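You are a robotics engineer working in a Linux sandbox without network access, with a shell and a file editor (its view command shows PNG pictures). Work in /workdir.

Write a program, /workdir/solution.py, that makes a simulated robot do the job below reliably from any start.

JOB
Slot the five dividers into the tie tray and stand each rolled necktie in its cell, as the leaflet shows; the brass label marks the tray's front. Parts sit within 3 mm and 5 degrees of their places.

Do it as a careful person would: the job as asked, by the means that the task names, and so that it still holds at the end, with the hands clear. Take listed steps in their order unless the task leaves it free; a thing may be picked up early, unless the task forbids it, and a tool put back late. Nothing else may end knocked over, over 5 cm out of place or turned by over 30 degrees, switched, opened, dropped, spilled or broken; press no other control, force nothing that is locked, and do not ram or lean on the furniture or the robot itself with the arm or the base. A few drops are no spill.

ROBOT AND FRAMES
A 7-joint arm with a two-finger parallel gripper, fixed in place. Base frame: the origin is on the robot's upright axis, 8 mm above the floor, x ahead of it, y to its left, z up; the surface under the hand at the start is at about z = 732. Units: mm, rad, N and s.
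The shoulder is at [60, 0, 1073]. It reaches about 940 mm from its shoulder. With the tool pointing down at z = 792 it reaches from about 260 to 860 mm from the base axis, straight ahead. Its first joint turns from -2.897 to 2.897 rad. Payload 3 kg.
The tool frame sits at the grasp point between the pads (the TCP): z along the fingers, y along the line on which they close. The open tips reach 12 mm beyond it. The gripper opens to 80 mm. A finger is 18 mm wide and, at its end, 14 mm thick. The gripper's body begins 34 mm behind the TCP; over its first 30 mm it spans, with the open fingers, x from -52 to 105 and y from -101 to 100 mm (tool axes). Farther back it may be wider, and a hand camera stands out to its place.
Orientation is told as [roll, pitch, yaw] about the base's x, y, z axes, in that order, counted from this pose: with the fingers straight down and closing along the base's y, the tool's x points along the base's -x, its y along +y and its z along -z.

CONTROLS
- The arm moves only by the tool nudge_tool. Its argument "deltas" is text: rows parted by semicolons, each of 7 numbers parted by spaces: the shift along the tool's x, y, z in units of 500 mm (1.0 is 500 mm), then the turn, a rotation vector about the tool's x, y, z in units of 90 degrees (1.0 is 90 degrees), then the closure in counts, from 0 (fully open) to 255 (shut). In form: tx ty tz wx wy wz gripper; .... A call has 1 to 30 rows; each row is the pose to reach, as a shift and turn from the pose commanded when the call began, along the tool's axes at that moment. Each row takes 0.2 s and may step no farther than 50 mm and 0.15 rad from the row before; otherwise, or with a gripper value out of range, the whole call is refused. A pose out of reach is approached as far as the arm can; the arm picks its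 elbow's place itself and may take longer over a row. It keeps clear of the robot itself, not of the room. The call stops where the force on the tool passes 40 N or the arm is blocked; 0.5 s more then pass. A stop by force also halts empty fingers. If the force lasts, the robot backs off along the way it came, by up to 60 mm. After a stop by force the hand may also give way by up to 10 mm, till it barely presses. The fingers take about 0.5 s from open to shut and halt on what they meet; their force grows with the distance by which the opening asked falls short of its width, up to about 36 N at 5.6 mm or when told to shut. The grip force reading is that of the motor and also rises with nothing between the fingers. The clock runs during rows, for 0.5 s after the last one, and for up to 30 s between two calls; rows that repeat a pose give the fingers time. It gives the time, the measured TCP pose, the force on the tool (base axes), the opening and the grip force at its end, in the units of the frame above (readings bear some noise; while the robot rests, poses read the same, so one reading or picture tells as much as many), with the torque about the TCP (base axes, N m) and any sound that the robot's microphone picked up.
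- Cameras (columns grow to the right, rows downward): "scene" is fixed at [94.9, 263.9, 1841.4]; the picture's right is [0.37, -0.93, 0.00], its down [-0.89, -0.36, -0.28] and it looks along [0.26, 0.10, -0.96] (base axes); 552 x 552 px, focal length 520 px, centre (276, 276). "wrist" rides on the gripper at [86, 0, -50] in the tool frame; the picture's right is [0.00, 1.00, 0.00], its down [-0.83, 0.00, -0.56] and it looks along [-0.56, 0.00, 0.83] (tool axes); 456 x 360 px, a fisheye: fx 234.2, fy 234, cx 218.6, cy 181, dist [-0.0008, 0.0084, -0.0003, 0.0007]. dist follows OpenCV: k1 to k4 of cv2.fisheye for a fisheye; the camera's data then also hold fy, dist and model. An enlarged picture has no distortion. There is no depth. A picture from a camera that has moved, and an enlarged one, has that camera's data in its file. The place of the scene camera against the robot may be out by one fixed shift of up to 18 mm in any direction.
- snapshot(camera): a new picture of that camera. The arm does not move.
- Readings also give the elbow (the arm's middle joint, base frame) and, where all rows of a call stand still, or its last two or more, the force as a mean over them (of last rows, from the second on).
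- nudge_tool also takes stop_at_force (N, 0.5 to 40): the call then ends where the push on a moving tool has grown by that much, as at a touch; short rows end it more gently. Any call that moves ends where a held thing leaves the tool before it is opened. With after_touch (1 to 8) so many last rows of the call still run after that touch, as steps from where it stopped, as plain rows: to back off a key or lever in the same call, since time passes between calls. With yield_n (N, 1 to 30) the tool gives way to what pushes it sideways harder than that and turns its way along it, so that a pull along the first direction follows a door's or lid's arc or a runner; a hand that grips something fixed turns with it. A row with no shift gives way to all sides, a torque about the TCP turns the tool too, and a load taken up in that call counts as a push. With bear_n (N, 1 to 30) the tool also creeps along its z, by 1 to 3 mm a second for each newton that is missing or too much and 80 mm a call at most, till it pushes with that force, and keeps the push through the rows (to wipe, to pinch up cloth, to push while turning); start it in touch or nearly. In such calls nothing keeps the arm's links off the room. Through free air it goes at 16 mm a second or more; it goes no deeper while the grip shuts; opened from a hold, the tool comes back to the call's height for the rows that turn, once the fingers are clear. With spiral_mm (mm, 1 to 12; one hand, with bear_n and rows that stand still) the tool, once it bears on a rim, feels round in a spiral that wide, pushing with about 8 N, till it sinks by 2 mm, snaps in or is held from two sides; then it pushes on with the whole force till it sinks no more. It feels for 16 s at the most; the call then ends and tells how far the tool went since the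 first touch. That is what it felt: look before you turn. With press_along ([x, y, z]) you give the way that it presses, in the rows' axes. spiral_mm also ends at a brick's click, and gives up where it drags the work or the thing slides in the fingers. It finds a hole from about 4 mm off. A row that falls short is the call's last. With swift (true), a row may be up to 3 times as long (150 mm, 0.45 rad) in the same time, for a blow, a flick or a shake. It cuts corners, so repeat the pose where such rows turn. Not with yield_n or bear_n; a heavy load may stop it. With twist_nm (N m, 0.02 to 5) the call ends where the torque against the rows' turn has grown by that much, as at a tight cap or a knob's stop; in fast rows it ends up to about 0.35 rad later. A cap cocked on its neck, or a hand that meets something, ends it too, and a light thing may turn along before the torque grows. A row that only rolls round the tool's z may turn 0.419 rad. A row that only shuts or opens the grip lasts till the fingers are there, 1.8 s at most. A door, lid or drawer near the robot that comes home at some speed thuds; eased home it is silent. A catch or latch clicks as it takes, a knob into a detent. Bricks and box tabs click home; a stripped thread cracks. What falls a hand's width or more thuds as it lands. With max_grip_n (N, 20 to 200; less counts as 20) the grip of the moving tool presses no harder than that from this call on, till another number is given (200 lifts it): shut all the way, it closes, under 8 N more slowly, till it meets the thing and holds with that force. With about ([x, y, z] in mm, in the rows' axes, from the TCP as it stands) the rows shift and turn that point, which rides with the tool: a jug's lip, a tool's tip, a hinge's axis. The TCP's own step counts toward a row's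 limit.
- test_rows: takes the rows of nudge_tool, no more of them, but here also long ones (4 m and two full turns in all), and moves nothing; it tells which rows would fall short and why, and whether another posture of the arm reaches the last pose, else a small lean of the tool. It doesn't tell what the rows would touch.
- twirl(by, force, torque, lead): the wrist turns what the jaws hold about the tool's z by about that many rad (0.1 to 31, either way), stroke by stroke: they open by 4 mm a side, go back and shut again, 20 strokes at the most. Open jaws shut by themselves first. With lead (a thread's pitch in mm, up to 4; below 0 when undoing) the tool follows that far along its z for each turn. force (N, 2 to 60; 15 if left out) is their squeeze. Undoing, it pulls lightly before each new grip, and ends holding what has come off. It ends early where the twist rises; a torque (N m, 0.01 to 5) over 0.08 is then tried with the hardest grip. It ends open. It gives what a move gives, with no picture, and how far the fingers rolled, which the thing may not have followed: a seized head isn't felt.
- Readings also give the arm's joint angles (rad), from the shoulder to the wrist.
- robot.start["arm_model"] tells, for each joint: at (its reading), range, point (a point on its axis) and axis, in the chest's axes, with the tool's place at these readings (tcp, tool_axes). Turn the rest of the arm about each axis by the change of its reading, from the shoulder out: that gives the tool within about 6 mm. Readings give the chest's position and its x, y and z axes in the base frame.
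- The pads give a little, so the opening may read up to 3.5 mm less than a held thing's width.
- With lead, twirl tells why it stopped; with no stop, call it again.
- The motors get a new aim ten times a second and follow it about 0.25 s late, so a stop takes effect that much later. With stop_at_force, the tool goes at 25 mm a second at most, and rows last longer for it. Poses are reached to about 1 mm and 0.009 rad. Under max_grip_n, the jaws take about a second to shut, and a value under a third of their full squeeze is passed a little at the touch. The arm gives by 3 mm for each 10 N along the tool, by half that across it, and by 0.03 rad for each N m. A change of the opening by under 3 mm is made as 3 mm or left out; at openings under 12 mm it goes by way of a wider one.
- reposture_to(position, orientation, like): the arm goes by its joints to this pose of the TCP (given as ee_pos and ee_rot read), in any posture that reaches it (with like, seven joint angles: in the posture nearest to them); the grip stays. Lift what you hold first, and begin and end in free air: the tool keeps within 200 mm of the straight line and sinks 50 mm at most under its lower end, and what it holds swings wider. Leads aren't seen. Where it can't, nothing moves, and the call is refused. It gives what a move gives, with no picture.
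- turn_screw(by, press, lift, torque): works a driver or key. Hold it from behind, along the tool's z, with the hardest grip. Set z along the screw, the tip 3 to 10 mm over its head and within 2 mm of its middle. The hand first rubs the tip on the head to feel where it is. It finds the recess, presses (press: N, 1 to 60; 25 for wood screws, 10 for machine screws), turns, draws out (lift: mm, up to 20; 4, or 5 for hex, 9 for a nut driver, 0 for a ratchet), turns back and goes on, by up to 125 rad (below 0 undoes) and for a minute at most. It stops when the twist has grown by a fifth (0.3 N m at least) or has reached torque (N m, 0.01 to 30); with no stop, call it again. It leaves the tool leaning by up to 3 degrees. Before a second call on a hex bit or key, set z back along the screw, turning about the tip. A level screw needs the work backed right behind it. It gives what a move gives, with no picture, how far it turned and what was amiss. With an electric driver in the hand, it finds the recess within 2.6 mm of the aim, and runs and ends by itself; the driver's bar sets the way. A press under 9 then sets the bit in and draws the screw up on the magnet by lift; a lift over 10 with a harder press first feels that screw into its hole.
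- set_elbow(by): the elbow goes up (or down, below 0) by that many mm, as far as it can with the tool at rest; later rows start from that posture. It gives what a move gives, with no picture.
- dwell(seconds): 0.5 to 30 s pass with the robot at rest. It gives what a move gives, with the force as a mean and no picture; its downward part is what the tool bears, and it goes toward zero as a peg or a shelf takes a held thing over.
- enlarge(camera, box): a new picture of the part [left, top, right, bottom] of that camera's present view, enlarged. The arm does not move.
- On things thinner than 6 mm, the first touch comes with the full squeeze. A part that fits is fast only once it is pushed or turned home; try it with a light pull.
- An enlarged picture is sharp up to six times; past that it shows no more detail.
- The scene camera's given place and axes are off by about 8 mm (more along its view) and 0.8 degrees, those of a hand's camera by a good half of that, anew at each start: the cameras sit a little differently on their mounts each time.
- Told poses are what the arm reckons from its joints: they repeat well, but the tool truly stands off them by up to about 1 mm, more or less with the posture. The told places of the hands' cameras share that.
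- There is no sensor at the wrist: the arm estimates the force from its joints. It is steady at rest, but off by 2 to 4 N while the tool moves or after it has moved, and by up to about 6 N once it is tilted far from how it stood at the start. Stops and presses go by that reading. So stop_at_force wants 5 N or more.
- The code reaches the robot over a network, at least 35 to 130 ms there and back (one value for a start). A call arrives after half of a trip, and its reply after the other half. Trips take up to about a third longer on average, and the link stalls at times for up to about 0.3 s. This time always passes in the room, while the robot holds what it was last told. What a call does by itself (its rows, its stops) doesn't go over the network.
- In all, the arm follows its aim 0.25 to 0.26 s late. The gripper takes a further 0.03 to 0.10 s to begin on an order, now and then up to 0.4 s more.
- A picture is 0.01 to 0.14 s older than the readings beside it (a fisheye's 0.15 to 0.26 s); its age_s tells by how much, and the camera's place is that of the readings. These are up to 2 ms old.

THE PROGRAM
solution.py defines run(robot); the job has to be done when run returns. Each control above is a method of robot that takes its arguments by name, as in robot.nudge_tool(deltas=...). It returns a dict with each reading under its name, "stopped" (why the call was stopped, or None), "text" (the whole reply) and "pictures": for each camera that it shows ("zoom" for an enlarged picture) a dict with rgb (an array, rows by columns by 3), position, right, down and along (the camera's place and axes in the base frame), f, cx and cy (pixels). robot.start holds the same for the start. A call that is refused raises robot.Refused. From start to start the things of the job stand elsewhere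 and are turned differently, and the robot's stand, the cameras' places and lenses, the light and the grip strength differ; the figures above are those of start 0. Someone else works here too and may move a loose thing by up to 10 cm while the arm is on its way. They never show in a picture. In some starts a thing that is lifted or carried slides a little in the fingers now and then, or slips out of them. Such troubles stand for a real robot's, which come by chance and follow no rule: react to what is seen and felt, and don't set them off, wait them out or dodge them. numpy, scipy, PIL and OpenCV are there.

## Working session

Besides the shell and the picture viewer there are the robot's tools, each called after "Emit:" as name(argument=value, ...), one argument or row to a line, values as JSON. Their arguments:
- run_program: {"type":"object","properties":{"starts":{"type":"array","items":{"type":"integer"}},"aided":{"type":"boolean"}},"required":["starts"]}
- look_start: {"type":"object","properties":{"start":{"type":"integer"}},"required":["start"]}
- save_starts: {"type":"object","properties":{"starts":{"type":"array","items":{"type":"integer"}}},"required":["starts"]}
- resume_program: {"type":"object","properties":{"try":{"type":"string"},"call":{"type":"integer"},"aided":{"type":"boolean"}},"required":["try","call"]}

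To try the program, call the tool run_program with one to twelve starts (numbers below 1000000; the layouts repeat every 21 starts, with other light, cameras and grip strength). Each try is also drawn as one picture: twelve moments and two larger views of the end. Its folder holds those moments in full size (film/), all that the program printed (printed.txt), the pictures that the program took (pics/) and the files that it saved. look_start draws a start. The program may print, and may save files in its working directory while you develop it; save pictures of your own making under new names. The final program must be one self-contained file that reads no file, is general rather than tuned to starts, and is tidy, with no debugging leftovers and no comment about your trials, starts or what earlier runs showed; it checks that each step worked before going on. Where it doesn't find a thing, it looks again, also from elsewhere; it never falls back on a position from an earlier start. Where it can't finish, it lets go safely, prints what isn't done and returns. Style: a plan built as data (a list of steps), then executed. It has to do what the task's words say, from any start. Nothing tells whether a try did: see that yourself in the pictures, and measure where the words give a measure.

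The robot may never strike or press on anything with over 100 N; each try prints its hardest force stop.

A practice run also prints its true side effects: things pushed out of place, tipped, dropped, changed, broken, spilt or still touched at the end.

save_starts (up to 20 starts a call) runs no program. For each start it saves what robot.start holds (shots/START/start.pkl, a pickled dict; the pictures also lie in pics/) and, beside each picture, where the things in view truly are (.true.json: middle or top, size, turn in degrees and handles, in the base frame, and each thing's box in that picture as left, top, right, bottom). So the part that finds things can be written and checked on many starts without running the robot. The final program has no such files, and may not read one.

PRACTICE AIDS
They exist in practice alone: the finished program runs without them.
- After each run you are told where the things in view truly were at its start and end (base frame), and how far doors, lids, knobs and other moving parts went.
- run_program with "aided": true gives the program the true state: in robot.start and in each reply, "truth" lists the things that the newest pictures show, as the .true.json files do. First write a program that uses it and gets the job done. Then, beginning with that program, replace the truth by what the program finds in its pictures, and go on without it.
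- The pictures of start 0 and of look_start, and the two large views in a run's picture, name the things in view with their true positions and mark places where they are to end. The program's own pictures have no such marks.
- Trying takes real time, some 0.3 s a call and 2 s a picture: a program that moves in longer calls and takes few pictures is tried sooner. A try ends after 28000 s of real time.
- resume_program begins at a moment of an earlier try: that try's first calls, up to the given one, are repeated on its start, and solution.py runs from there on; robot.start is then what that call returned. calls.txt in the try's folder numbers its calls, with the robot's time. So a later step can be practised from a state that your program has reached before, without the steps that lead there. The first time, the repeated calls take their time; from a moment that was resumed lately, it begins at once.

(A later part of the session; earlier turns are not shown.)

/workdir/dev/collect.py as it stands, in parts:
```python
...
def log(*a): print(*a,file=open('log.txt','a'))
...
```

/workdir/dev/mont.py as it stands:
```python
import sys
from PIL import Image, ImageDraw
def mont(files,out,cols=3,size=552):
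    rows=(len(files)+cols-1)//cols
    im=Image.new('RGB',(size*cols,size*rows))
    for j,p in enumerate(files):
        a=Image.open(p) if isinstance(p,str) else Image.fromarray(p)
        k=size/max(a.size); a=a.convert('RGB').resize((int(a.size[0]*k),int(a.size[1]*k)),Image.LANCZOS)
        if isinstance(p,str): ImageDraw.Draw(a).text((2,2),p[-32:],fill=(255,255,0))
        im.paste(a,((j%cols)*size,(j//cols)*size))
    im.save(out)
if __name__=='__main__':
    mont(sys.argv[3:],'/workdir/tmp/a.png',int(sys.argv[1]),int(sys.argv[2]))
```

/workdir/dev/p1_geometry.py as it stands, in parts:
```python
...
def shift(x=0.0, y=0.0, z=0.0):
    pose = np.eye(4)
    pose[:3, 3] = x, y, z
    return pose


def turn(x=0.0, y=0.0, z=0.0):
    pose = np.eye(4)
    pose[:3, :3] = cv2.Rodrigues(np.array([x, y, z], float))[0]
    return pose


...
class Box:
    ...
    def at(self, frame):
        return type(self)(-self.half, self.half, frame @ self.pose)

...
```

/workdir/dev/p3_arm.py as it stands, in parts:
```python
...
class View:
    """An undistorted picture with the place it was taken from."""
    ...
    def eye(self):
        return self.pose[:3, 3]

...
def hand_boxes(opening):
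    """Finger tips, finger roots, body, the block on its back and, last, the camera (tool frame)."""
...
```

Emit:
run_program(
  starts=[127,107,108,109,110,111,112,113,114,115],
  aided=true,
)

```text
start 127: the program ran to its end; ended at 60 s after 53 calls; force stops 0; side effects: none; picture: runs/009_start127/film.png
truly, at the start (base frame, mm): tie tray middle [421.0, 576.0, 758.0], turned -37.0 degrees; long divider middle [130.0, 700.0, 761.0], turned -35.0 degrees; long divider middle [158.0, 740.0, 761.0], turned -35.0 degrees; short divider middle [47.0, 583.0, 761.0], turned -35.0 degrees; short divider middle [75.0, 622.0, 761.0], turned -35.0 degrees; short divider middle [102.0, 661.0, 761.0], turned -35.0 degrees; rolled necktie middle [606.0, 189.0, 769.0], turned 45.0 degrees; rolled necktie middle [716.0, 219.0, 769.0], turned 31.0 degrees; rolled necktie middle [591.0, 456.0, 769.0], turned -110.0 degrees; rolled necktie middle [660.0, 110.0, 769.0], turned -153.0 degrees; rolled necktie middle [808.0, 426.0, 769.0], turned -41.0 degrees; rolled necktie middle [764.0, 361.0, 769.0], turned -151.0 degrees; rolled necktie middle [498.0, 353.0, 769.0], turned 62.0 degrees; rolled necktie middle [705.0, 538.0, 769.0], turned -153.0 degrees; rolled necktie middle [488.0, 190.0, 769.0], turned -69.0 degrees; rolled necktie middle [567.0, 284.0, 769.0], turned 17.0 degrees
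truly, at the end (base frame, mm): tie tray middle [421.0, 576.0, 758.0], turned -37.0 degrees; long divider middle [130.0, 700.0, 761.0], turned -35.0 degrees; long divider middle [158.0, 740.0, 761.0], turned -35.0 degrees; short divider middle [47.0, 583.0, 761.0], turned -35.0 degrees; short divider middle [75.0, 622.0, 761.0], turned -35.0 degrees; short divider middle [102.0, 661.0, 761.0], turned -35.0 degrees; rolled necktie middle [606.0, 189.0, 769.0], turned 45.0 degrees; rolled necktie middle [716.0, 219.0, 769.0], turned 31.0 degrees; rolled necktie middle [591.0, 456.0, 769.0], turned -110.0 degrees; rolled necktie middle [660.0, 110.0, 769.0], turned -153.0 degrees; rolled necktie middle [808.0, 426.0, 769.0], turned -41.0 degrees; rolled necktie middle [764.0, 361.0, 769.0], turned -151.0 degrees; rolled necktie middle [498.0, 353.0, 769.0], turned 62.0 degrees; rolled necktie middle [705.0, 538.0, 769.0], turned -153.0 degrees; rolled necktie middle [488.0, 190.0, 769.0], turned -69.0 degrees; rolled necktie middle [567.0, 284.0, 769.0], turned 17.0 degrees

start 107: the program ran to its end; ended at 61 s after 53 calls; force stops 0; side effects: none; picture: runs/009_start107/film.png
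truly, at the start (base frame, mm): tie tray middle [453.0, 469.0, 756.0], turned -45.0 degrees; long divider middle [221.0, 682.0, 759.0], turned -58.0 degrees; long divider middle [262.0, 708.0, 759.0], turned -58.0 degrees; short divider middle [100.0, 605.0, 759.0], turned -58.0 degrees; short divider middle [140.0, 631.0, 759.0], turned -58.0 degrees; short divider middle [181.0, 657.0, 759.0], turned -58.0 degrees; rolled necktie middle [634.0, 358.0, 767.0], turned 41.0 degrees; rolled necktie middle [602.0, 99.0, 767.0], turned -151.0 degrees; rolled necktie middle [845.0, 192.0, 767.0], turned -11.0 degrees; rolled necktie middle [370.0, 313.0, 767.0], turned 66.0 degrees; rolled necktie middle [718.0, 325.0, 767.0], turned -107.0 degrees; rolled necktie middle [786.0, 21.0, 767.0], turned -131.0 degrees; rolled necktie middle [798.0, 370.0, 767.0], turned -133.0 degrees; rolled necktie middle [614.0, 531.0, 767.0], turned 147.0 degrees; rolled necktie middle [523.0, 178.0, 767.0], turned 179.0 degrees; rolled necktie middle [680.0, 187.0, 767.0], turned 20.0 degrees
truly, at the end (base frame, mm): tie tray middle [453.0, 469.0, 756.0], turned -45.0 degrees; long divider middle [221.0, 682.0, 759.0], turned -58.0 degrees; long divider middle [262.0, 708.0, 759.0], turned -58.0 degrees; short divider middle [100.0, 605.0, 759.0], turned -58.0 degrees; short divider middle [140.0, 631.0, 759.0], turned -58.0 degrees; short divider middle [181.0, 657.0, 759.0], turned -58.0 degrees; rolled necktie middle [634.0, 358.0, 767.0], turned 41.0 degrees; rolled necktie middle [845.0, 192.0, 767.0], turned -11.0 degrees; rolled necktie middle [370.0, 313.0, 767.0], turned 66.0 degrees; rolled necktie middle [718.0, 325.0, 767.0], turned -107.0 degrees; rolled necktie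 middle [786.0, 21.0, 767.0], turned -131.0 degrees; rolled necktie middle [798.0, 370.0, 767.0], turned -133.0 degrees; rolled necktie middle [614.0, 531.0, 767.0], turned 147.0 degrees; rolled necktie middle [680.0, 187.0, 767.0], turned 20.0 degrees; rolled necktie middle [429.0, 258.0, 767.0], turned -43.0 degrees

start 108: the program ran to its end; ended at 62 s after 53 calls; force stops 0; side effects: none; picture: runs/009_start108/film.png
truly, at the start (base frame, mm): tie tray middle [480.0, 406.0, 760.0], turned 52.0 degrees; long divider middle [269.0, 677.0, 763.0], turned -55.0 degrees; long divider middle [309.0, 704.0, 763.0], turned -55.0 degrees; short divider middle [151.0, 595.0, 763.0], turned -55.0 degrees; short divider middle [190.0, 622.0, 763.0], turned -55.0 degrees; short divider middle [230.0, 649.0, 763.0], turned -55.0 degrees; rolled necktie middle [764.0, -15.0, 771.0], turned -46.0 degrees; rolled necktie middle [711.0, 78.0, 771.0], turned 46.0 degrees; rolled necktie middle [839.0, 237.0, 771.0], turned -24.0 degrees; rolled necktie middle [624.0, 119.0, 771.0], turned 78.0 degrees; rolled necktie middle [905.0, 126.0, 771.0], turned -146.0 degrees; rolled necktie middle [710.0, 242.0, 771.0], turned -56.0 degrees; rolled necktie middle [528.0, 199.0, 771.0], turned 29.0 degrees; rolled necktie middle [660.0, 304.0, 771.0], turned 56.0 degrees; rolled necktie middle [552.0, 69.0, 771.0], turned 109.0 degrees; rolled necktie middle [606.0, 225.0, 771.0], turned 65.0 degrees
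truly, at the end (base frame, mm): tie tray middle [480.0, 406.0, 760.0], turned 52.0 degrees; long divider middle [269.0, 677.0, 763.0], turned -55.0 degrees; long divider middle [309.0, 704.0, 763.0], turned -55.0 degrees; short divider middle [151.0, 595.0, 763.0], turned -55.0 degrees; short divider middle [190.0, 622.0, 763.0], turned -55.0 degrees; short divider middle [230.0, 649.0, 763.0], turned -55.0 degrees; rolled necktie middle [764.0, -15.0, 771.0], turned -46.0 degrees; rolled necktie middle [711.0, 78.0, 771.0], turned 46.0 degrees; rolled necktie middle [839.0, 237.0, 771.0], turned -24.0 degrees; rolled necktie middle [624.0, 119.0, 771.0], turned 78.0 degrees; rolled necktie middle [905.0, 126.0, 771.0], turned -146.0 degrees; rolled necktie middle [710.0, 242.0, 771.0], turned -56.0 degrees; rolled necktie middle [528.0, 199.0, 771.0], turned 29.0 degrees; rolled necktie middle [660.0, 304.0, 771.0], turned 56.0 degrees; rolled necktie middle [552.0, 69.0, 771.0], turned 109.0 degrees; rolled necktie middle [606.0, 225.0, 771.0], turned 65.0 degrees

start 109: the program ran to its end; ended at 63 s after 53 calls; force stops 0; side effects: none; picture: runs/009_start109/film.png
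truly, at the start (base frame, mm): tie tray middle [399.0, 373.0, 768.0], turned -62.0 degrees; long divider middle [180.0, 649.0, 771.0], turned -30.0 degrees; long divider middle [204.0, 690.0, 771.0], turned -30.0 degrees; short divider middle [109.0, 524.0, 771.0], turned -30.0 degrees; short divider middle [133.0, 565.0, 771.0], turned -30.0 degrees; short divider middle [156.0, 607.0, 771.0], turned -30.0 degrees; rolled necktie middle [642.0, 61.0, 779.0], turned -102.0 degrees; rolled necktie middle [688.0, 132.0, 779.0], turned 56.0 degrees; rolled necktie middle [605.0, 168.0, 779.0], turned -24.0 degrees; rolled necktie middle [508.0, 133.0, 779.0], turned 106.0 degrees; rolled necktie middle [682.0, -90.0, 779.0], turned 39.0 degrees; rolled necktie middle [668.0, 387.0, 779.0], turned -8.0 degrees; rolled necktie middle [744.0, 245.0, 779.0], turned 90.0 degrees; rolled necktie middle [832.0, 440.0, 779.0], turned 172.0 degrees; rolled necktie middle [642.0, 262.0, 779.0], turned 139.0 degrees; rolled necktie middle [579.0, 476.0, 779.0], turned -73.0 degrees
truly, at the end (base frame, mm): tie tray middle [399.0, 373.0, 768.0], turned -62.0 degrees; long divider middle [180.0, 649.0, 771.0], turned -30.0 degrees; long divider middle [204.0, 690.0, 771.0], turned -30.0 degrees; short divider middle [109.0, 524.0, 771.0], turned -30.0 degrees; short divider middle [133.0, 565.0, 771.0], turned -30.0 degrees; short divider middle [156.0, 607.0, 771.0], turned -30.0 degrees; rolled necktie middle [642.0, 61.0, 779.0], turned -102.0 degrees; rolled necktie middle [688.0, 132.0, 779.0], turned 56.0 degrees; rolled necktie middle [605.0, 168.0, 779.0], turned -24.0 degrees; rolled necktie middle [508.0, 133.0, 779.0], turned 106.0 degrees; rolled necktie middle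 [682.0, -90.0, 779.0], turned 39.0 degrees; rolled necktie middle [668.0, 387.0, 779.0], turned -8.0 degrees; rolled necktie middle [744.0, 245.0, 779.0], turned 90.0 degrees; rolled necktie middle [832.0, 440.0, 779.0], turned 172.0 degrees; rolled necktie middle [642.0, 262.0, 779.0], turned 139.0 degrees; rolled necktie middle [579.0, 476.0, 779.0], turned -73.0 degrees

start 110: the program ran to its end; ended at 61 s after 53 calls; force stops 0; side effects: none; picture: runs/009_start110/film.png
truly, at the start (base frame, mm): tie tray middle [415.0, 449.0, 766.0], turned -44.0 degrees; long divider middle [190.0, 702.0, 769.0], turned -32.0 degrees; long divider middle [215.0, 743.0, 769.0], turned -32.0 degrees; short divider middle [114.0, 579.0, 769.0], turned -32.0 degrees; short divider middle [140.0, 620.0, 769.0], turned -32.0 degrees; short divider middle [165.0, 661.0, 769.0], turned -32.0 degrees; rolled necktie middle [690.0, 421.0, 777.0], turned 46.0 degrees; rolled necktie middle [710.0, 188.0, 777.0], turned 55.0 degrees; rolled necktie middle [640.0, 26.0, 777.0], turned -89.0 degrees; rolled necktie middle [246.0, 390.0, 777.0], turned 118.0 degrees; rolled necktie middle [649.0, 278.0, 777.0], turned -66.0 degrees; rolled necktie middle [813.0, 268.0, 777.0], turned 71.0 degrees; rolled necktie middle [573.0, 314.0, 777.0], turned 58.0 degrees; rolled necktie middle [596.0, 542.0, 777.0], turned 27.0 degrees; rolled necktie middle [517.0, 181.0, 777.0], turned -28.0 degrees; rolled necktie middle [436.0, 651.0, 777.0], turned 103.0 degrees
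truly, at the end (base frame, mm): tie tray middle [415.0, 449.0, 766.0], turned -44.0 degrees; long divider middle [190.0, 702.0, 769.0], turned -32.0 degrees; long divider middle [215.0, 743.0, 769.0], turned -32.0 degrees; short divider middle [114.0, 579.0, 769.0], turned -32.0 degrees; short divider middle [140.0, 620.0, 769.0], turned -32.0 degrees; short divider middle [165.0, 661.0, 769.0], turned -32.0 degrees; rolled necktie middle [690.0, 421.0, 777.0], turned 46.0 degrees; rolled necktie middle [710.0, 188.0, 777.0], turned 55.0 degrees; rolled necktie middle [640.0, 26.0, 777.0], turned -89.0 degrees; rolled necktie middle [246.0, 390.0, 777.0], turned 118.0 degrees; rolled necktie middle [649.0, 278.0, 777.0], turned -66.0 degrees; rolled necktie middle [813.0, 268.0, 777.0], turned 71.0 degrees; rolled necktie middle [573.0, 314.0, 777.0], turned 58.0 degrees; rolled necktie middle [596.0, 542.0, 777.0], turned 27.0 degrees; rolled necktie middle [436.0, 651.0, 777.0], turned 103.0 degrees; rolled necktie middle [605.0, 118.0, 777.0], turned 115.0 degrees

start 111: the program ran to its end; ended at 61 s after 53 calls; force stops 0; side effects: none; picture: runs/009_start111/film.png
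truly, at the start (base frame, mm): tie tray middle [424.0, 373.0, 751.0], turned -52.0 degrees; long divider middle [212.0, 601.0, 754.0], turned -57.0 degrees; long divider middle [252.0, 627.0, 754.0], turned -57.0 degrees; short divider middle [91.0, 522.0, 754.0], turned -57.0 degrees; short divider middle [132.0, 548.0, 754.0], turned -57.0 degrees; short divider middle [172.0, 574.0, 754.0], turned -57.0 degrees; rolled necktie middle [764.0, 218.0, 762.0], turned -169.0 degrees; rolled necktie middle [316.0, 160.0, 762.0], turned 95.0 degrees; rolled necktie middle [667.0, 126.0, 762.0], turned -79.0 degrees; rolled necktie middle [408.0, 97.0, 762.0], turned 132.0 degrees; rolled necktie middle [545.0, -62.0, 762.0], turned -54.0 degrees; rolled necktie middle [737.0, 48.0, 762.0], turned 56.0 degrees; rolled necktie middle [486.0, 141.0, 762.0], turned -71.0 degrees; rolled necktie middle [634.0, 293.0, 762.0], turned 45.0 degrees; rolled necktie middle [535.0, 49.0, 762.0], turned 124.0 degrees; rolled necktie middle [586.0, 228.0, 762.0], turned 174.0 degrees
truly, at the end (base frame, mm): tie tray middle [424.0, 373.0, 751.0], turned -52.0 degrees; long divider middle [212.0, 601.0, 754.0], turned -57.0 degrees; long divider middle [252.0, 627.0, 754.0], turned -57.0 degrees; short divider middle [91.0, 522.0, 754.0], turned -57.0 degrees; short divider middle [132.0, 548.0, 754.0], turned -57.0 degrees; short divider middle [172.0, 574.0, 754.0], turned -57.0 degrees; rolled necktie middle [764.0, 218.0, 762.0], turned -169.0 degrees; rolled necktie middle [667.0, 126.0, 762.0], turned -79.0 degrees; rolled necktie middle [545.0, -62.0, 762.0], turned -54.0 degrees; rolled necktie middle [737.0, 48.0, 762.0], turned 56.0 degrees; rolled necktie middle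 [634.0, 293.0, 762.0], turned 45.0 degrees; rolled necktie middle [535.0, 49.0, 762.0], turned 124.0 degrees; rolled necktie middle [586.0, 228.0, 762.0], turned 174.0 degrees; rolled necktie middle [613.0, -28.0, 762.0], turned -38.0 degrees

start 112: the program ran to its end; ended at 57 s after 53 calls; force stops 0; side effects: none; picture: runs/009_start112/film.png
truly, at the start (base frame, mm): tie tray middle [315.0, 520.0, 749.0], turned -135.0 degrees; long divider middle [179.0, 786.0, 752.0], turned -69.0 degrees; long divider middle [224.0, 803.0, 752.0], turned -69.0 degrees; short divider middle [44.0, 735.0, 752.0], turned -69.0 degrees; short divider middle [89.0, 752.0, 752.0], turned -69.0 degrees; short divider middle [134.0, 769.0, 752.0], turned -69.0 degrees; rolled necktie middle [782.0, 368.0, 760.0], turned 106.0 degrees; rolled necktie middle [541.0, 56.0, 760.0], turned 127.0 degrees; rolled necktie middle [455.0, 403.0, 760.0], turned 143.0 degrees; rolled necktie middle [300.0, 226.0, 760.0], turned 64.0 degrees; rolled necktie middle [555.0, 269.0, 760.0], turned -88.0 degrees; rolled necktie middle [595.0, 392.0, 760.0], turned 123.0 degrees; rolled necktie middle [393.0, 340.0, 760.0], turned -179.0 degrees; rolled necktie middle [669.0, 85.0, 760.0], turned -156.0 degrees; rolled necktie middle [439.0, 256.0, 760.0], turned 99.0 degrees; rolled necktie middle [543.0, 470.0, 760.0], turned 12.0 degrees
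truly, at the end (base frame, mm): tie tray middle [315.0, 520.0, 749.0], turned -135.0 degrees; long divider middle [179.0, 786.0, 752.0], turned -69.0 degrees; long divider middle [224.0, 803.0, 752.0], turned -69.0 degrees; short divider middle [44.0, 735.0, 752.0], turned -69.0 degrees; short divider middle [89.0, 752.0, 752.0], turned -69.0 degrees; short divider middle [134.0, 769.0, 752.0], turned -69.0 degrees; rolled necktie middle [782.0, 368.0, 760.0], turned 106.0 degrees; rolled necktie middle [455.0, 403.0, 760.0], turned 143.0 degrees; rolled necktie middle [300.0, 226.0, 760.0], turned 64.0 degrees; rolled necktie middle [555.0, 269.0, 760.0], turned -88.0 degrees; rolled necktie middle [595.0, 392.0, 760.0], turned 123.0 degrees; rolled necktie middle [393.0, 340.0, 760.0], turned -179.0 degrees; rolled necktie middle [669.0, 85.0, 760.0], turned -156.0 degrees; rolled necktie middle [439.0, 256.0, 760.0], turned 99.0 degrees; rolled necktie middle [543.0, 470.0, 760.0], turned 12.0 degrees; rolled necktie middle [665.0, 191.0, 760.0], turned 112.0 degrees

start 113: the program ran to its end; ended at 60 s after 53 calls; force stops 0; side effects: none; picture: runs/009_start113/film.png
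truly, at the start (base frame, mm): tie tray middle [602.0, 299.0, 757.0], turned -90.0 degrees; long divider middle [598.0, 642.0, 760.0], turned -82.0 degrees; long divider middle [646.0, 648.0, 760.0], turned -82.0 degrees; short divider middle [455.0, 623.0, 760.0], turned -82.0 degrees; short divider middle [503.0, 629.0, 760.0], turned -82.0 degrees; short divider middle [551.0, 636.0, 760.0], turned -82.0 degrees; rolled necktie middle [783.0, -135.0, 768.0], turned 87.0 degrees; rolled necktie middle [514.0, -39.0, 768.0], turned 131.0 degrees; rolled necktie middle [422.0, -71.0, 768.0], turned -132.0 degrees; rolled necktie middle [471.0, 112.0, 768.0], turned -172.0 degrees; rolled necktie middle [705.0, 0.0, 768.0], turned 169.0 degrees; rolled necktie middle [572.0, -191.0, 768.0], turned 111.0 degrees; rolled necktie middle [813.0, -20.0, 768.0], turned 51.0 degrees; rolled necktie middle [719.0, 84.0, 768.0], turned -56.0 degrees; rolled necktie middle [428.0, 194.0, 768.0], turned 59.0 degrees; rolled necktie middle [605.0, 81.0, 768.0], turned -106.0 degrees
truly, at the end (base frame, mm): tie tray middle [602.0, 299.0, 757.0], turned -90.0 degrees; long divider middle [598.0, 642.0, 760.0], turned -82.0 degrees; long divider middle [646.0, 648.0, 760.0], turned -82.0 degrees; short divider middle [455.0, 623.0, 760.0], turned -82.0 degrees; short divider middle [503.0, 629.0, 760.0], turned -82.0 degrees; short divider middle [551.0, 636.0, 760.0], turned -82.0 degrees; rolled necktie middle [783.0, -135.0, 768.0], turned 87.0 degrees; rolled necktie middle [514.0, -39.0, 768.0], turned 131.0 degrees; rolled necktie middle [422.0, -71.0, 768.0], turned -132.0 degrees; rolled necktie middle [471.0, 112.0, 768.0], turned -172.0 degrees; rolled necktie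 middle [705.0, 0.0, 768.0], turned 169.0 degrees; rolled necktie middle [572.0, -191.0, 768.0], turned 111.0 degrees; rolled necktie middle [813.0, -20.0, 768.0], turned 51.0 degrees; rolled necktie middle [719.0, 84.0, 768.0], turned -56.0 degrees; rolled necktie middle [428.0, 194.0, 768.0], turned 59.0 degrees; rolled necktie middle [605.0, 81.0, 768.0], turned -106.0 degrees

start 114: the program ran to its end; ended at 59 s after 53 calls; force stops 0; side effects: none; picture: runs/009_start114/film.png
truly, at the start (base frame, mm): tie tray middle [489.0, 376.0, 759.0], turned -51.0 degrees; long divider middle [292.0, 637.0, 762.0], turned -60.0 degrees; long divider middle [333.0, 661.0, 762.0], turned -60.0 degrees; short divider middle [167.0, 564.0, 762.0], turned -60.0 degrees; short divider middle [209.0, 589.0, 762.0], turned -60.0 degrees; short divider middle [250.0, 613.0, 762.0], turned -60.0 degrees; rolled necktie middle [860.0, 115.0, 770.0], turned -94.0 degrees; rolled necktie middle [757.0, 189.0, 770.0], turned -129.0 degrees; rolled necktie middle [878.0, 369.0, 770.0], turned -24.0 degrees; rolled necktie middle [575.0, 37.0, 770.0], turned 66.0 degrees; rolled necktie middle [796.0, 299.0, 770.0], turned 26.0 degrees; rolled necktie middle [817.0, 6.0, 770.0], turned -79.0 degrees; rolled necktie middle [258.0, 381.0, 770.0], turned 79.0 degrees; rolled necktie middle [656.0, 433.0, 770.0], turned 33.0 degrees; rolled necktie middle [382.0, 263.0, 770.0], turned 132.0 degrees; rolled necktie middle [654.0, 223.0, 770.0], turned -30.0 degrees
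truly, at the end (base frame, mm): tie tray middle [489.0, 376.0, 759.0], turned -51.0 degrees; long divider middle [292.0, 637.0, 762.0], turned -60.0 degrees; long divider middle [333.0, 661.0, 762.0], turned -60.0 degrees; short divider middle [167.0, 564.0, 762.0], turned -60.0 degrees; short divider middle [209.0, 589.0, 762.0], turned -60.0 degrees; short divider middle [250.0, 613.0, 762.0], turned -60.0 degrees; rolled necktie middle [860.0, 115.0, 770.0], turned -94.0 degrees; rolled necktie middle [757.0, 189.0, 770.0], turned -129.0 degrees; rolled necktie middle [878.0, 369.0, 770.0], turned -24.0 degrees; rolled necktie middle [575.0, 37.0, 770.0], turned 66.0 degrees; rolled necktie middle [796.0, 299.0, 770.0], turned 26.0 degrees; rolled necktie middle [817.0, 6.0, 770.0], turned -79.0 degrees; rolled necktie middle [258.0, 381.0, 770.0], turned 79.0 degrees; rolled necktie middle [656.0, 433.0, 770.0], turned 33.0 degrees; rolled necktie middle [382.0, 263.0, 770.0], turned 132.0 degrees; rolled necktie middle [654.0, 223.0, 770.0], turned -30.0 degrees

start 115: the program ran to its end; ended at 59 s after 53 calls; force stops 0; side effects: none; picture: runs/009_start115/film.png
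truly, at the start (base frame, mm): tie tray middle [598.0, 191.0, 750.0], turned -95.0 degrees; long divider middle [703.0, 498.0, 753.0], turned -105.0 degrees; long divider middle [749.0, 485.0, 753.0], turned -105.0 degrees; short divider middle [563.0, 535.0, 753.0], turned -105.0 degrees; short divider middle [610.0, 522.0, 753.0], turned -105.0 degrees; short divider middle [656.0, 510.0, 753.0], turned -105.0 degrees; rolled necktie middle [738.0, -317.0, 761.0], turned 131.0 degrees; rolled necktie middle [461.0, -157.0, 761.0], turned -56.0 degrees; rolled necktie middle [764.0, -209.0, 761.0], turned -109.0 degrees; rolled necktie middle [397.0, 31.0, 761.0], turned -73.0 degrees; rolled necktie middle [645.0, -10.0, 761.0], turned -34.0 degrees; rolled necktie middle [599.0, -194.0, 761.0], turned -159.0 degrees; rolled necktie middle [781.0, -81.0, 761.0], turned -179.0 degrees; rolled necktie middle [530.0, -44.0, 761.0], turned -60.0 degrees; rolled necktie middle [516.0, -320.0, 761.0], turned -169.0 degrees; rolled necktie middle [761.0, 92.0, 761.0], turned 147.0 degrees
truly, at the end (base frame, mm): tie tray middle [598.0, 191.0, 750.0], turned -95.0 degrees; long divider middle [703.0, 498.0, 753.0], turned -105.0 degrees; long divider middle [749.0, 485.0, 753.0], turned -105.0 degrees; short divider middle [563.0, 535.0, 753.0], turned -105.0 degrees; short divider middle [610.0, 522.0, 753.0], turned -105.0 degrees; short divider middle [656.0, 510.0, 753.0], turned -105.0 degrees; rolled necktie middle [738.0, -317.0, 761.0], turned 131.0 degrees; rolled necktie middle [764.0, -209.0, 761.0], turned -109.0 degrees; rolled necktie middle [397.0, 31.0, 761.0], turned -73.0 degrees; rolled necktie middle [645.0, -10.0, 761.0], turned -34.0 degrees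; rolled necktie middle [599.0, -194.0, 761.0], turned -159.0 degrees; rolled necktie middle [781.0, -81.0, 761.0], turned -179.0 degrees; rolled necktie middle [530.0, -44.0, 761.0], turned -60.0 degrees; rolled necktie middle [761.0, 92.0, 761.0], turned 147.0 degrees; rolled necktie middle [421.0, 219.0, 761.0], turned -11.0 degrees
```

Emit:
run_program(
  starts=[116,117,118,119,120,121,122,123,124,125],
  aided=true,
)

```text
start 116: the program ran to its end; ended at 64 s after 53 calls; force stops 0; side effects: none; picture: runs/010_start116/film.png
truly, at the start (base frame, mm): tie tray middle [359.0, 604.0, 756.0], turned 53.0 degrees; long divider middle [144.0, 770.0, 759.0], turned -28.0 degrees; long divider middle [167.0, 812.0, 759.0], turned -28.0 degrees; short divider middle [75.0, 643.0, 759.0], turned -28.0 degrees; short divider middle [98.0, 685.0, 759.0], turned -28.0 degrees; short divider middle [121.0, 728.0, 759.0], turned -28.0 degrees; rolled necktie middle [579.0, 205.0, 767.0], turned -135.0 degrees; rolled necktie middle [370.0, 355.0, 767.0], turned -61.0 degrees; rolled necktie middle [687.0, 502.0, 767.0], turned 10.0 degrees; rolled necktie middle [702.0, 134.0, 767.0], turned 133.0 degrees; rolled necktie middle [622.0, 381.0, 767.0], turned 138.0 degrees; rolled necktie middle [757.0, 415.0, 767.0], turned 80.0 degrees; rolled necktie middle [513.0, 315.0, 767.0], turned 48.0 degrees; rolled necktie middle [500.0, 428.0, 767.0], turned -173.0 degrees; rolled necktie middle [282.0, 390.0, 767.0], turned -26.0 degrees; rolled necktie middle [207.0, 481.0, 767.0], turned 138.0 degrees
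truly, at the end (base frame, mm): tie tray middle [359.0, 604.0, 756.0], turned 53.0 degrees; long divider middle [144.0, 770.0, 759.0], turned -28.0 degrees; long divider middle [167.0, 812.0, 759.0], turned -28.0 degrees; short divider middle [75.0, 643.0, 759.0], turned -28.0 degrees; short divider middle [98.0, 685.0, 759.0], turned -28.0 degrees; short divider middle [121.0, 728.0, 759.0], turned -28.0 degrees; rolled necktie middle [579.0, 205.0, 767.0], turned -135.0 degrees; rolled necktie middle [370.0, 355.0, 767.0], turned -61.0 degrees; rolled necktie middle [687.0, 502.0, 767.0], turned 10.0 degrees; rolled necktie middle [702.0, 134.0, 767.0], turned 133.0 degrees; rolled necktie middle [622.0, 381.0, 767.0], turned 138.0 degrees; rolled necktie middle [757.0, 415.0, 767.0], turned 80.0 degrees; rolled necktie middle [513.0, 315.0, 767.0], turned 48.0 degrees; rolled necktie middle [500.0, 428.0, 767.0], turned -173.0 degrees; rolled necktie middle [282.0, 390.0, 767.0], turned -26.0 degrees; rolled necktie middle [207.0, 481.0, 767.0], turned 138.0 degrees

start 117: the program ran to its end; ended at 60 s after 53 calls; force stops 0; side effects: none; picture: runs/010_start117/film.png
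truly, at the start (base frame, mm): tie tray middle [362.0, 569.0, 756.0], turned 140.0 degrees; long divider middle [119.0, 762.0, 759.0], turned -56.0 degrees; long divider middle [159.0, 789.0, 759.0], turned -56.0 degrees; short divider middle [1.0, 681.0, 759.0], turned -56.0 degrees; short divider middle [40.0, 708.0, 759.0], turned -56.0 degrees; short divider middle [80.0, 735.0, 759.0], turned -56.0 degrees; rolled necktie middle [348.0, 331.0, 767.0], turned -96.0 degrees; rolled necktie middle [734.0, 268.0, 767.0], turned 55.0 degrees; rolled necktie middle [646.0, 517.0, 767.0], turned -2.0 degrees; rolled necktie middle [593.0, 342.0, 767.0], turned -69.0 degrees; rolled necktie middle [474.0, 219.0, 767.0], turned -117.0 degrees; rolled necktie middle [665.0, 95.0, 767.0], turned 156.0 degrees; rolled necktie middle [561.0, 263.0, 767.0], turned 67.0 degrees; rolled necktie middle [477.0, 359.0, 767.0], turned -32.0 degrees; rolled necktie middle [541.0, 433.0, 767.0], turned -150.0 degrees; rolled necktie middle [786.0, 491.0, 767.0], turned 153.0 degrees
truly, at the end (base frame, mm): tie tray middle [362.0, 569.0, 756.0], turned 140.0 degrees; long divider middle [119.0, 762.0, 759.0], turned -56.0 degrees; long divider middle [159.0, 789.0, 759.0], turned -56.0 degrees; short divider middle [1.0, 681.0, 759.0], turned -56.0 degrees; short divider middle [40.0, 708.0, 759.0], turned -56.0 degrees; short divider middle [80.0, 735.0, 759.0], turned -56.0 degrees; rolled necktie middle [734.0, 268.0, 767.0], turned 55.0 degrees; rolled necktie middle [646.0, 517.0, 767.0], turned -2.0 degrees; rolled necktie middle [593.0, 342.0, 767.0], turned -69.0 degrees; rolled necktie middle [474.0, 219.0, 767.0], turned -117.0 degrees; rolled necktie middle [665.0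, 95.0, 767.0], turned 156.0 degrees; rolled necktie middle [561.0, 263.0, 767.0], turned 67.0 degrees; rolled necktie middle [477.0, 359.0, 767.0], turned -32.0 degrees; rolled necktie middle [541.0, 433.0, 767.0], turned -150.0 degrees; rolled necktie middle [786.0, 491.0, 767.0], turned 153.0 degrees; rolled necktie middle [656.0, 290.0, 767.0], turned -24.0 degrees

start 118: the program ran to its end; ended at 60 s after 53 calls; force stops 0; side effects: none; picture: runs/010_start118/film.png
truly, at the start (base frame, mm): tie tray middle [487.0, 437.0, 762.0], turned -50.0 degrees; long divider middle [383.0, 750.0, 765.0], turned -62.0 degrees; long divider middle [426.0, 772.0, 765.0], turned -62.0 degrees; short divider middle [255.0, 683.0, 765.0], turned -62.0 degrees; short divider middle [298.0, 706.0, 765.0], turned -62.0 degrees; short divider middle [340.0, 728.0, 765.0], turned -62.0 degrees; rolled necktie middle [786.0, 123.0, 773.0], turned 64.0 degrees; rolled necktie middle [541.0, 235.0, 773.0], turned 22.0 degrees; rolled necktie middle [671.0, 266.0, 773.0], turned -157.0 degrees; rolled necktie middle [379.0, 301.0, 773.0], turned -49.0 degrees; rolled necktie middle [801.0, 1.0, 773.0], turned -87.0 degrees; rolled necktie middle [782.0, 353.0, 773.0], turned 124.0 degrees; rolled necktie middle [642.0, 173.0, 773.0], turned 129.0 degrees; rolled necktie middle [657.0, 502.0, 773.0], turned 115.0 degrees; rolled necktie middle [734.0, 189.0, 773.0], turned 96.0 degrees; rolled necktie middle [668.0, 80.0, 773.0], turned 92.0 degrees
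truly, at the end (base frame, mm): tie tray middle [487.0, 437.0, 762.0], turned -50.0 degrees; long divider middle [383.0, 750.0, 765.0], turned -62.0 degrees; long divider middle [426.0, 772.0, 765.0], turned -62.0 degrees; short divider middle [255.0, 683.0, 765.0], turned -62.0 degrees; short divider middle [298.0, 706.0, 765.0], turned -62.0 degrees; short divider middle [340.0, 728.0, 765.0], turned -62.0 degrees; rolled necktie middle [786.0, 123.0, 773.0], turned 64.0 degrees; rolled necktie middle [541.0, 235.0, 773.0], turned 22.0 degrees; rolled necktie middle [671.0, 266.0, 773.0], turned -157.0 degrees; rolled necktie middle [379.0, 301.0, 773.0], turned -49.0 degrees; rolled necktie middle [801.0, 1.0, 773.0], turned -87.0 degrees; rolled necktie middle [782.0, 353.0, 773.0], turned 124.0 degrees; rolled necktie middle [642.0, 173.0, 773.0], turned 129.0 degrees; rolled necktie middle [657.0, 502.0, 773.0], turned 115.0 degrees; rolled necktie middle [734.0, 189.0, 773.0], turned 96.0 degrees; rolled necktie middle [668.0, 80.0, 773.0], turned 92.0 degrees

start 119: the program ran to its end; ended at 57 s after 53 calls; force stops 0; side effects: none; picture: runs/010_start119/film.png
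truly, at the start (base frame, mm): tie tray middle [521.0, 351.0, 764.0], turned -50.0 degrees; long divider middle [324.0, 654.0, 767.0], turned -40.0 degrees; long divider middle [354.0, 691.0, 767.0], turned -40.0 degrees; short divider middle [231.0, 544.0, 767.0], turned -40.0 degrees; short divider middle [262.0, 581.0, 767.0], turned -40.0 degrees; short divider middle [293.0, 617.0, 767.0], turned -40.0 degrees; rolled necktie middle [786.0, 223.0, 775.0], turned -176.0 degrees; rolled necktie middle [771.0, 1.0, 775.0], turned -91.0 degrees; rolled necktie middle [636.0, 184.0, 775.0], turned -156.0 degrees; rolled necktie middle [453.0, 182.0, 775.0], turned 146.0 degrees; rolled necktie middle [636.0, 59.0, 775.0], turned 139.0 degrees; rolled necktie middle [883.0, 97.0, 775.0], turned 31.0 degrees; rolled necktie middle [581.0, 124.0, 775.0], turned 162.0 degrees; rolled necktie middle [945.0, 229.0, 775.0], turned 51.0 degrees; rolled necktie middle [663.0, -27.0, 775.0], turned -127.0 degrees; rolled necktie middle [683.0, 439.0, 775.0], turned -53.0 degrees
truly, at the end (base frame, mm): tie tray middle [521.0, 351.0, 764.0], turned -50.0 degrees; long divider middle [324.0, 654.0, 767.0], turned -40.0 degrees; long divider middle [354.0, 691.0, 767.0], turned -40.0 degrees; short divider middle [231.0, 544.0, 767.0], turned -40.0 degrees; short divider middle [262.0, 581.0, 767.0], turned -40.0 degrees; short divider middle [293.0, 617.0, 767.0], turned -40.0 degrees; rolled necktie middle [786.0, 223.0, 775.0], turned -176.0 degrees; rolled necktie middle [771.0, 1.0, 775.0], turned -91.0 degrees; rolled necktie middle [636.0, 184.0, 775.0], turned -156.0 degrees; rolled necktie middle [453.0, 182.0, 775.0], turned 146.0 degrees; rolled necktie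 middle [636.0, 59.0, 775.0], turned 139.0 degrees; rolled necktie middle [883.0, 97.0, 775.0], turned 31.0 degrees; rolled necktie middle [581.0, 124.0, 775.0], turned 162.0 degrees; rolled necktie middle [945.0, 229.0, 775.0], turned 51.0 degrees; rolled necktie middle [663.0, -27.0, 775.0], turned -127.0 degrees; rolled necktie middle [683.0, 439.0, 775.0], turned -53.0 degrees

start 120: the program ran to its end; ended at 58 s after 53 calls; force stops 0; side effects: none; picture: runs/010_start120/film.png
truly, at the start (base frame, mm): tie tray middle [313.0, 538.0, 766.0], turned -51.0 degrees; long divider middle [124.0, 794.0, 769.0], turned -48.0 degrees; long divider middle [160.0, 826.0, 769.0], turned -48.0 degrees; short divider middle [16.0, 698.0, 769.0], turned -48.0 degrees; short divider middle [52.0, 730.0, 769.0], turned -48.0 degrees; short divider middle [88.0, 762.0, 769.0], turned -48.0 degrees; rolled necktie middle [778.0, 348.0, 777.0], turned -3.0 degrees; rolled necktie middle [415.0, 228.0, 777.0], turned -127.0 degrees; rolled necktie middle [648.0, 396.0, 777.0], turned -34.0 degrees; rolled necktie middle [514.0, 431.0, 777.0], turned -152.0 degrees; rolled necktie middle [443.0, 313.0, 777.0], turned -58.0 degrees; rolled necktie middle [731.0, 197.0, 777.0], turned 91.0 degrees; rolled necktie middle [314.0, 288.0, 777.0], turned -35.0 degrees; rolled necktie middle [583.0, 491.0, 777.0], turned 174.0 degrees; rolled necktie middle [526.0, 167.0, 777.0], turned -162.0 degrees; rolled necktie middle [253.0, 343.0, 777.0], turned -125.0 degrees
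truly, at the end (base frame, mm): tie tray middle [313.0, 538.0, 766.0], turned -51.0 degrees; long divider middle [124.0, 794.0, 769.0], turned -48.0 degrees; long divider middle [160.0, 826.0, 769.0], turned -48.0 degrees; short divider middle [16.0, 698.0, 769.0], turned -48.0 degrees; short divider middle [52.0, 730.0, 769.0], turned -48.0 degrees; short divider middle [88.0, 762.0, 769.0], turned -48.0 degrees; rolled necktie middle [778.0, 348.0, 777.0], turned -3.0 degrees; rolled necktie middle [415.0, 228.0, 777.0], turned -127.0 degrees; rolled necktie middle [648.0, 396.0, 777.0], turned -34.0 degrees; rolled necktie middle [514.0, 431.0, 777.0], turned -152.0 degrees; rolled necktie middle [731.0, 197.0, 777.0], turned 91.0 degrees; rolled necktie middle [583.0, 491.0, 777.0], turned 174.0 degrees; rolled necktie middle [526.0, 167.0, 777.0], turned -162.0 degrees; rolled necktie middle [253.0, 343.0, 777.0], turned -125.0 degrees; rolled necktie middle [590.0, 327.0, 777.0], turned -65.0 degrees; leaflet middle [549.0, 766.0, 880.0], turned -44.0 degrees

start 121: the program ran to its end; ended at 67 s after 53 calls; force stops 0; side effects: none; picture: runs/010_start121/film.png
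truly, at the start (base frame, mm): tie tray middle [475.0, 98.0, 752.0], turned -85.0 degrees; long divider middle [563.0, 419.0, 755.0], turned -103.0 degrees; long divider middle [610.0, 408.0, 755.0], turned -103.0 degrees; short divider middle [423.0, 453.0, 755.0], turned -103.0 degrees; short divider middle [470.0, 442.0, 755.0], turned -103.0 degrees; short divider middle [516.0, 431.0, 755.0], turned -103.0 degrees; rolled necktie middle [602.0, -186.0, 763.0], turned 55.0 degrees; rolled necktie middle [416.0, -374.0, 763.0], turned 83.0 degrees; rolled necktie middle [631.0, 102.0, 763.0], turned -7.0 degrees; rolled necktie middle [565.0, -93.0, 763.0], turned 65.0 degrees; rolled necktie middle [356.0, -120.0, 763.0], turned -102.0 degrees; rolled necktie middle [605.0, -350.0, 763.0], turned -83.0 degrees; rolled necktie middle [435.0, -111.0, 763.0], turned -80.0 degrees; rolled necktie middle [650.0, -9.0, 763.0], turned -112.0 degrees; rolled necktie middle [496.0, -262.0, 763.0], turned 154.0 degrees; rolled necktie middle [820.0, -176.0, 763.0], turned -156.0 degrees
truly, at the end (base frame, mm): tie tray middle [475.0, 98.0, 752.0], turned -85.0 degrees; long divider middle [563.0, 419.0, 755.0], turned -103.0 degrees; long divider middle [610.0, 408.0, 755.0], turned -103.0 degrees; short divider middle [423.0, 453.0, 755.0], turned -103.0 degrees; short divider middle [470.0, 442.0, 755.0], turned -103.0 degrees; short divider middle [516.0, 431.0, 755.0], turned -103.0 degrees; rolled necktie middle [602.0, -186.0, 763.0], turned 55.0 degrees; rolled necktie middle [416.0, -374.0, 763.0], turned 83.0 degrees; rolled necktie middle [631.0, 102.0, 763.0], turned -7.0 degrees; rolled necktie middle [565.0, -93.0, 763.0], turned 65.0 degrees; rolled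 necktie middle [356.0, -120.0, 763.0], turned -102.0 degrees; rolled necktie middle [605.0, -350.0, 763.0], turned -83.0 degrees; rolled necktie middle [435.0, -111.0, 763.0], turned -80.0 degrees; rolled necktie middle [650.0, -9.0, 763.0], turned -112.0 degrees; rolled necktie middle [496.0, -262.0, 763.0], turned 154.0 degrees; rolled necktie middle [820.0, -176.0, 763.0], turned -156.0 degrees
it fell short clock: 34.9
ee_pos: [374.8, 89.4, 1009.5]
ee_rot: [-0.099, 0.475, 2.888]
ft_force: [0.3, -0.1, 0.3]
torque: [0.19, 0.11, -0.07]
gripper_width: 80.1
gripper_force: 0.1
joint angles: [0.995, -1.131, -0.808, 3.035, -1.253, 0.965, -1.773]
elbow: [-33.0, -252.0, 1258.9]
out of reach, approached as far as

start 122: the program ran to its end; ended at 56 s after 53 calls; force stops 0; side effects: none; picture: runs/010_start122/film.png
truly, at the start (base frame, mm): tie tray middle [420.0, 483.0, 755.0], turned 49.0 degrees; long divider middle [170.0, 710.0, 758.0], turned -53.0 degrees; long divider middle [208.0, 739.0, 758.0], turned -53.0 degrees; short divider middle [55.0, 623.0, 758.0], turned -53.0 degrees; short divider middle [93.0, 652.0, 758.0], turned -53.0 degrees; short divider middle [131.0, 681.0, 758.0], turned -53.0 degrees; rolled necktie middle [571.0, 62.0, 766.0], turned 14.0 degrees; rolled necktie middle [673.0, -10.0, 766.0], turned 2.0 degrees; rolled necktie middle [650.0, 160.0, 766.0], turned 77.0 degrees; rolled necktie middle [407.0, 186.0, 766.0], turned -34.0 degrees; rolled necktie middle [807.0, 249.0, 766.0], turned 72.0 degrees; rolled necktie middle [516.0, 328.0, 766.0], turned -32.0 degrees; rolled necktie middle [520.0, 131.0, 766.0], turned 122.0 degrees; rolled necktie middle [661.0, 396.0, 766.0], turned -38.0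 degrees; rolled necktie middle [779.0, 128.0, 766.0], turned -28.0 degrees; rolled necktie middle [644.0, 275.0, 766.0], turned -102.0 degrees
truly, at the end (base frame, mm): tie tray middle [420.0, 483.0, 755.0], turned 49.0 degrees; long divider middle [170.0, 710.0, 758.0], turned -53.0 degrees; long divider middle [208.0, 739.0, 758.0], turned -53.0 degrees; short divider middle [55.0, 623.0, 758.0], turned -53.0 degrees; short divider middle [93.0, 652.0, 758.0], turned -53.0 degrees; short divider middle [131.0, 681.0, 758.0], turned -53.0 degrees; rolled necktie middle [673.0, -10.0, 766.0], turned 2.0 degrees; rolled necktie middle [650.0, 160.0, 766.0], turned 77.0 degrees; rolled necktie middle [407.0, 186.0, 766.0], turned -34.0 degrees; rolled necktie middle [807.0, 249.0, 766.0], turned 72.0 degrees; rolled necktie middle [516.0, 328.0, 766.0], turned -32.0 degrees; rolled necktie middle [520.0, 131.0, 766.0], turned 122.0 degrees; rolled necktie middle [661.0, 396.0, 766.0], turned -38.0 degrees; rolled necktie middle [779.0, 128.0, 766.0], turned -28.0 degrees; rolled necktie middle [644.0, 275.0, 766.0], turned -102.0 degrees; rolled necktie middle [585.0, 209.0, 766.0], turned 55.0 degrees

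start 123: the program ran to its end; ended at 64 s after 53 calls; force stops 0; side effects: none; picture: runs/010_start123/film.png
truly, at the start (base frame, mm): tie tray middle [468.0, 470.0, 750.0], turned -52.0 degrees; long divider middle [313.0, 768.0, 753.0], turned -32.0 degrees; long divider middle [339.0, 808.0, 753.0], turned -32.0 degrees; short divider middle [236.0, 646.0, 753.0], turned -32.0 degrees; short divider middle [262.0, 687.0, 753.0], turned -32.0 degrees; short divider middle [287.0, 727.0, 753.0], turned -32.0 degrees; rolled necktie middle [690.0, 238.0, 761.0], turned -49.0 degrees; rolled necktie middle [696.0, 8.0, 761.0], turned 61.0 degrees; rolled necktie middle [853.0, 336.0, 761.0], turned -17.0 degrees; rolled necktie middle [521.0, 149.0, 761.0], turned -118.0 degrees; rolled necktie middle [631.0, 160.0, 761.0], turned -29.0 degrees; rolled necktie middle [894.0, 241.0, 761.0], turned 138.0 degrees; rolled necktie middle [593.0, 78.0, 761.0], turned 99.0 degrees; rolled necktie middle [640.0, 522.0, 761.0], turned -74.0 degrees; rolled necktie middle [362.0, 278.0, 761.0], turned -86.0 degrees; rolled necktie middle [620.0, 313.0, 761.0], turned -143.0 degrees
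truly, at the end (base frame, mm): tie tray middle [468.0, 470.0, 750.0], turned -52.0 degrees; long divider middle [313.0, 768.0, 753.0], turned -32.0 degrees; long divider middle [339.0, 808.0, 753.0], turned -32.0 degrees; short divider middle [236.0, 646.0, 753.0], turned -32.0 degrees; short divider middle [262.0, 687.0, 753.0], turned -32.0 degrees; short divider middle [287.0, 727.0, 753.0], turned -32.0 degrees; rolled necktie middle [690.0, 238.0, 761.0], turned -49.0 degrees; rolled necktie middle [696.0, 8.0, 761.0], turned 61.0 degrees; rolled necktie middle [853.0, 336.0, 761.0], turned -17.0 degrees; rolled necktie middle [521.0, 149.0, 761.0], turned -118.0 degrees; rolled necktie middle [631.0, 160.0, 761.0], turned -29.0 degrees; rolled necktie middle [894.0, 241.0, 761.0], turned 138.0 degrees; rolled necktie middle [593.0, 78.0, 761.0], turned 99.0 degrees; rolled necktie middle [640.0, 522.0, 761.0], turned -74.0 degrees; rolled necktie middle [620.0, 313.0, 761.0], turned -143.0 degrees; rolled necktie middle [716.0, 460.0, 761.0], turned -51.0 degrees

start 124: the program ran to its end; ended at 60 s after 53 calls; force stops 0; side effects: none; picture: runs/010_start124/film.png
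truly, at the start (base frame, mm): tie tray middle [420.0, 404.0, 764.0], turned -44.0 degrees; long divider middle [226.0, 688.0, 767.0], turned -35.0 degrees; long divider middle [254.0, 727.0, 767.0], turned -35.0 degrees; short divider middle [144.0, 570.0, 767.0], turned -35.0 degrees; short divider middle [171.0, 609.0, 767.0], turned -35.0 degrees; short divider middle [199.0, 649.0, 767.0], turned -35.0 degrees; rolled necktie middle [667.0, 377.0, 775.0], turned 40.0 degrees; rolled necktie middle [608.0, 36.0, 775.0], turned 6.0 degrees; rolled necktie middle [776.0, 337.0, 775.0], turned 166.0 degrees; rolled necktie middle [452.0, 103.0, 775.0], turned 44.0 degrees; rolled necktie middle [693.0, -99.0, 775.0], turned -23.0 degrees; rolled necktie middle [834.0, 175.0, 775.0], turned -136.0 degrees; rolled necktie middle [661.0, 166.0, 775.0], turned -44.0 degrees; rolled necktie middle [575.0, 183.0, 775.0], turned 46.0 degrees; rolled necktie middle [489.0, 201.0, 775.0], turned -37.0 degrees; rolled necktie middle [742.0, 225.0, 775.0], turned 140.0 degrees
truly, at the end (base frame, mm): tie tray middle [420.0, 404.0, 764.0], turned -44.0 degrees; long divider middle [226.0, 688.0, 767.0], turned -35.0 degrees; long divider middle [254.0, 727.0, 767.0], turned -35.0 degrees; short divider middle [144.0, 570.0, 767.0], turned -35.0 degrees; short divider middle [171.0, 609.0, 767.0], turned -35.0 degrees; short divider middle [199.0, 649.0, 767.0], turned -35.0 degrees; rolled necktie middle [667.0, 377.0, 775.0], turned 40.0 degrees; rolled necktie middle [608.0, 36.0, 775.0], turned 6.0 degrees; rolled necktie middle [776.0, 337.0, 775.0], turned 166.0 degrees; rolled necktie middle [452.0, 103.0, 775.0], turned 44.0 degrees; rolled necktie middle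 [693.0, -99.0, 775.0], turned -23.0 degrees; rolled necktie middle [834.0, 175.0, 775.0], turned -136.0 degrees; rolled necktie middle [661.0, 166.0, 775.0], turned -44.0 degrees; rolled necktie middle [575.0, 183.0, 775.0], turned 46.0 degrees; rolled necktie middle [489.0, 201.0, 775.0], turned -37.0 degrees; rolled necktie middle [742.0, 225.0, 775.0], turned 140.0 degrees

start 125: the program ran to its end; ended at 59 s after 53 calls; force stops 0; side effects: none; picture: runs/010_start125/film.png
truly, at the start (base frame, mm): tie tray middle [429.0, 459.0, 763.0], turned -148.0 degrees; long divider middle [302.0, 788.0, 766.0], turned -29.0 degrees; long divider middle [325.0, 830.0, 766.0], turned -29.0 degrees; short divider middle [233.0, 662.0, 766.0], turned -29.0 degrees; short divider middle [256.0, 704.0, 766.0], turned -29.0 degrees; short divider middle [279.0, 746.0, 766.0], turned -29.0 degrees; rolled necktie middle [656.0, 262.0, 774.0], turned 39.0 degrees; rolled necktie middle [646.0, -11.0, 774.0], turned 175.0 degrees; rolled necktie middle [832.0, 438.0, 774.0], turned -7.0 degrees; rolled necktie middle [469.0, 214.0, 774.0], turned 153.0 degrees; rolled necktie middle [594.0, 193.0, 774.0], turned -19.0 degrees; rolled necktie middle [609.0, 94.0, 774.0], turned 98.0 degrees; rolled necktie middle [543.0, 284.0, 774.0], turned -20.0 degrees; rolled necktie middle [712.0, 52.0, 774.0], turned 69.0 degrees; rolled necktie middle [517.0, 136.0, 774.0], turned -27.0 degrees; rolled necktie middle [801.0, 118.0, 774.0], turned -38.0 degrees
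truly, at the end (base frame, mm): tie tray middle [429.0, 459.0, 763.0], turned -148.0 degrees; long divider middle [302.0, 788.0, 766.0], turned -29.0 degrees; long divider middle [325.0, 830.0, 766.0], turned -29.0 degrees; short divider middle [233.0, 662.0, 766.0], turned -29.0 degrees; short divider middle [256.0, 704.0, 766.0], turned -29.0 degrees; short divider middle [279.0, 746.0, 766.0], turned -29.0 degrees; rolled necktie middle [656.0, 262.0, 774.0], turned 39.0 degrees; rolled necktie middle [646.0, -11.0, 774.0], turned 175.0 degrees; rolled necktie middle [832.0, 438.0, 774.0], turned -7.0 degrees; rolled necktie middle [469.0, 214.0, 774.0], turned 153.0 degrees; rolled necktie middle [594.0, 193.0, 774.0], turned -19.0 degrees; rolled necktie middle [609.0, 94.0, 774.0], turned 98.0 degrees; rolled necktie middle [543.0, 284.0, 774.0], turned -20.0 degrees; rolled necktie middle [712.0, 52.0, 774.0], turned 69.0 degrees; rolled necktie middle [801.0, 118.0, 774.0], turned -38.0 degrees; rolled necktie middle [683.0, 401.0, 774.0], turned -62.0 degrees
```

```bash
cd /workdir
cat > dev/ds.py <<'E'
import glob,pickle,sys,time
sys.path.insert(0,'/workdir/dev')
from mont import mont
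for _f in sorted(glob.glob('/workdir/dev/p[0-9]*.py')): exec(compile(open(_f).read(),_f,'exec'))
FILES=sorted(['/workdir/runs/008_start105/data.pkl']+glob.glob('/workdir/runs/009*/data.pkl')+glob.glob('/workdir/runs/010*/data.pkl'),key=lambda f:f.split('start')[1])
def load(f):
    d=pickle.load(open(f,'rb')); d['id']=int(f.split('start')[1].split('/')[0])
    d['V']={k:[View(p,np.eye(4),p['tool'],[] if p['tool'] is None else [b.at(p['tool']) for b in hand_boxes(p['width'])[:-1]]) for p in v] for k,v in d['views'].items()}
    t=d['truth'][0]; d['z']=t['foot_top_z'][0]
    d['tray']=shift(*t['centre'][:2],d['z'])@turn(z=np.radians(t['yaw']))
    dv=[t for t in d['truth'] if 'divider' in t['name']]
    d['rack']=shift(*np.mean([t['centre'][:2] for t in dv],0),d['z'])@turn(z=np.radians(dv[0]['yaw']))
    return d
def u8(a): return np.clip(a,0,255).astype(np.uint8)
np.set_printoptions(precision=2,suppress=True,linewidth=200)
E
cat > /tmp/t.py <<'E'
exec(open('/workdir/dev/ds.py').read())
mont([u8(load(f)['V']['full'][0].rgb) for f in FILES],'/workdir/tmp/a.png',6,320)
E
python3 /tmp/t.py
```

```text
(no output)
```

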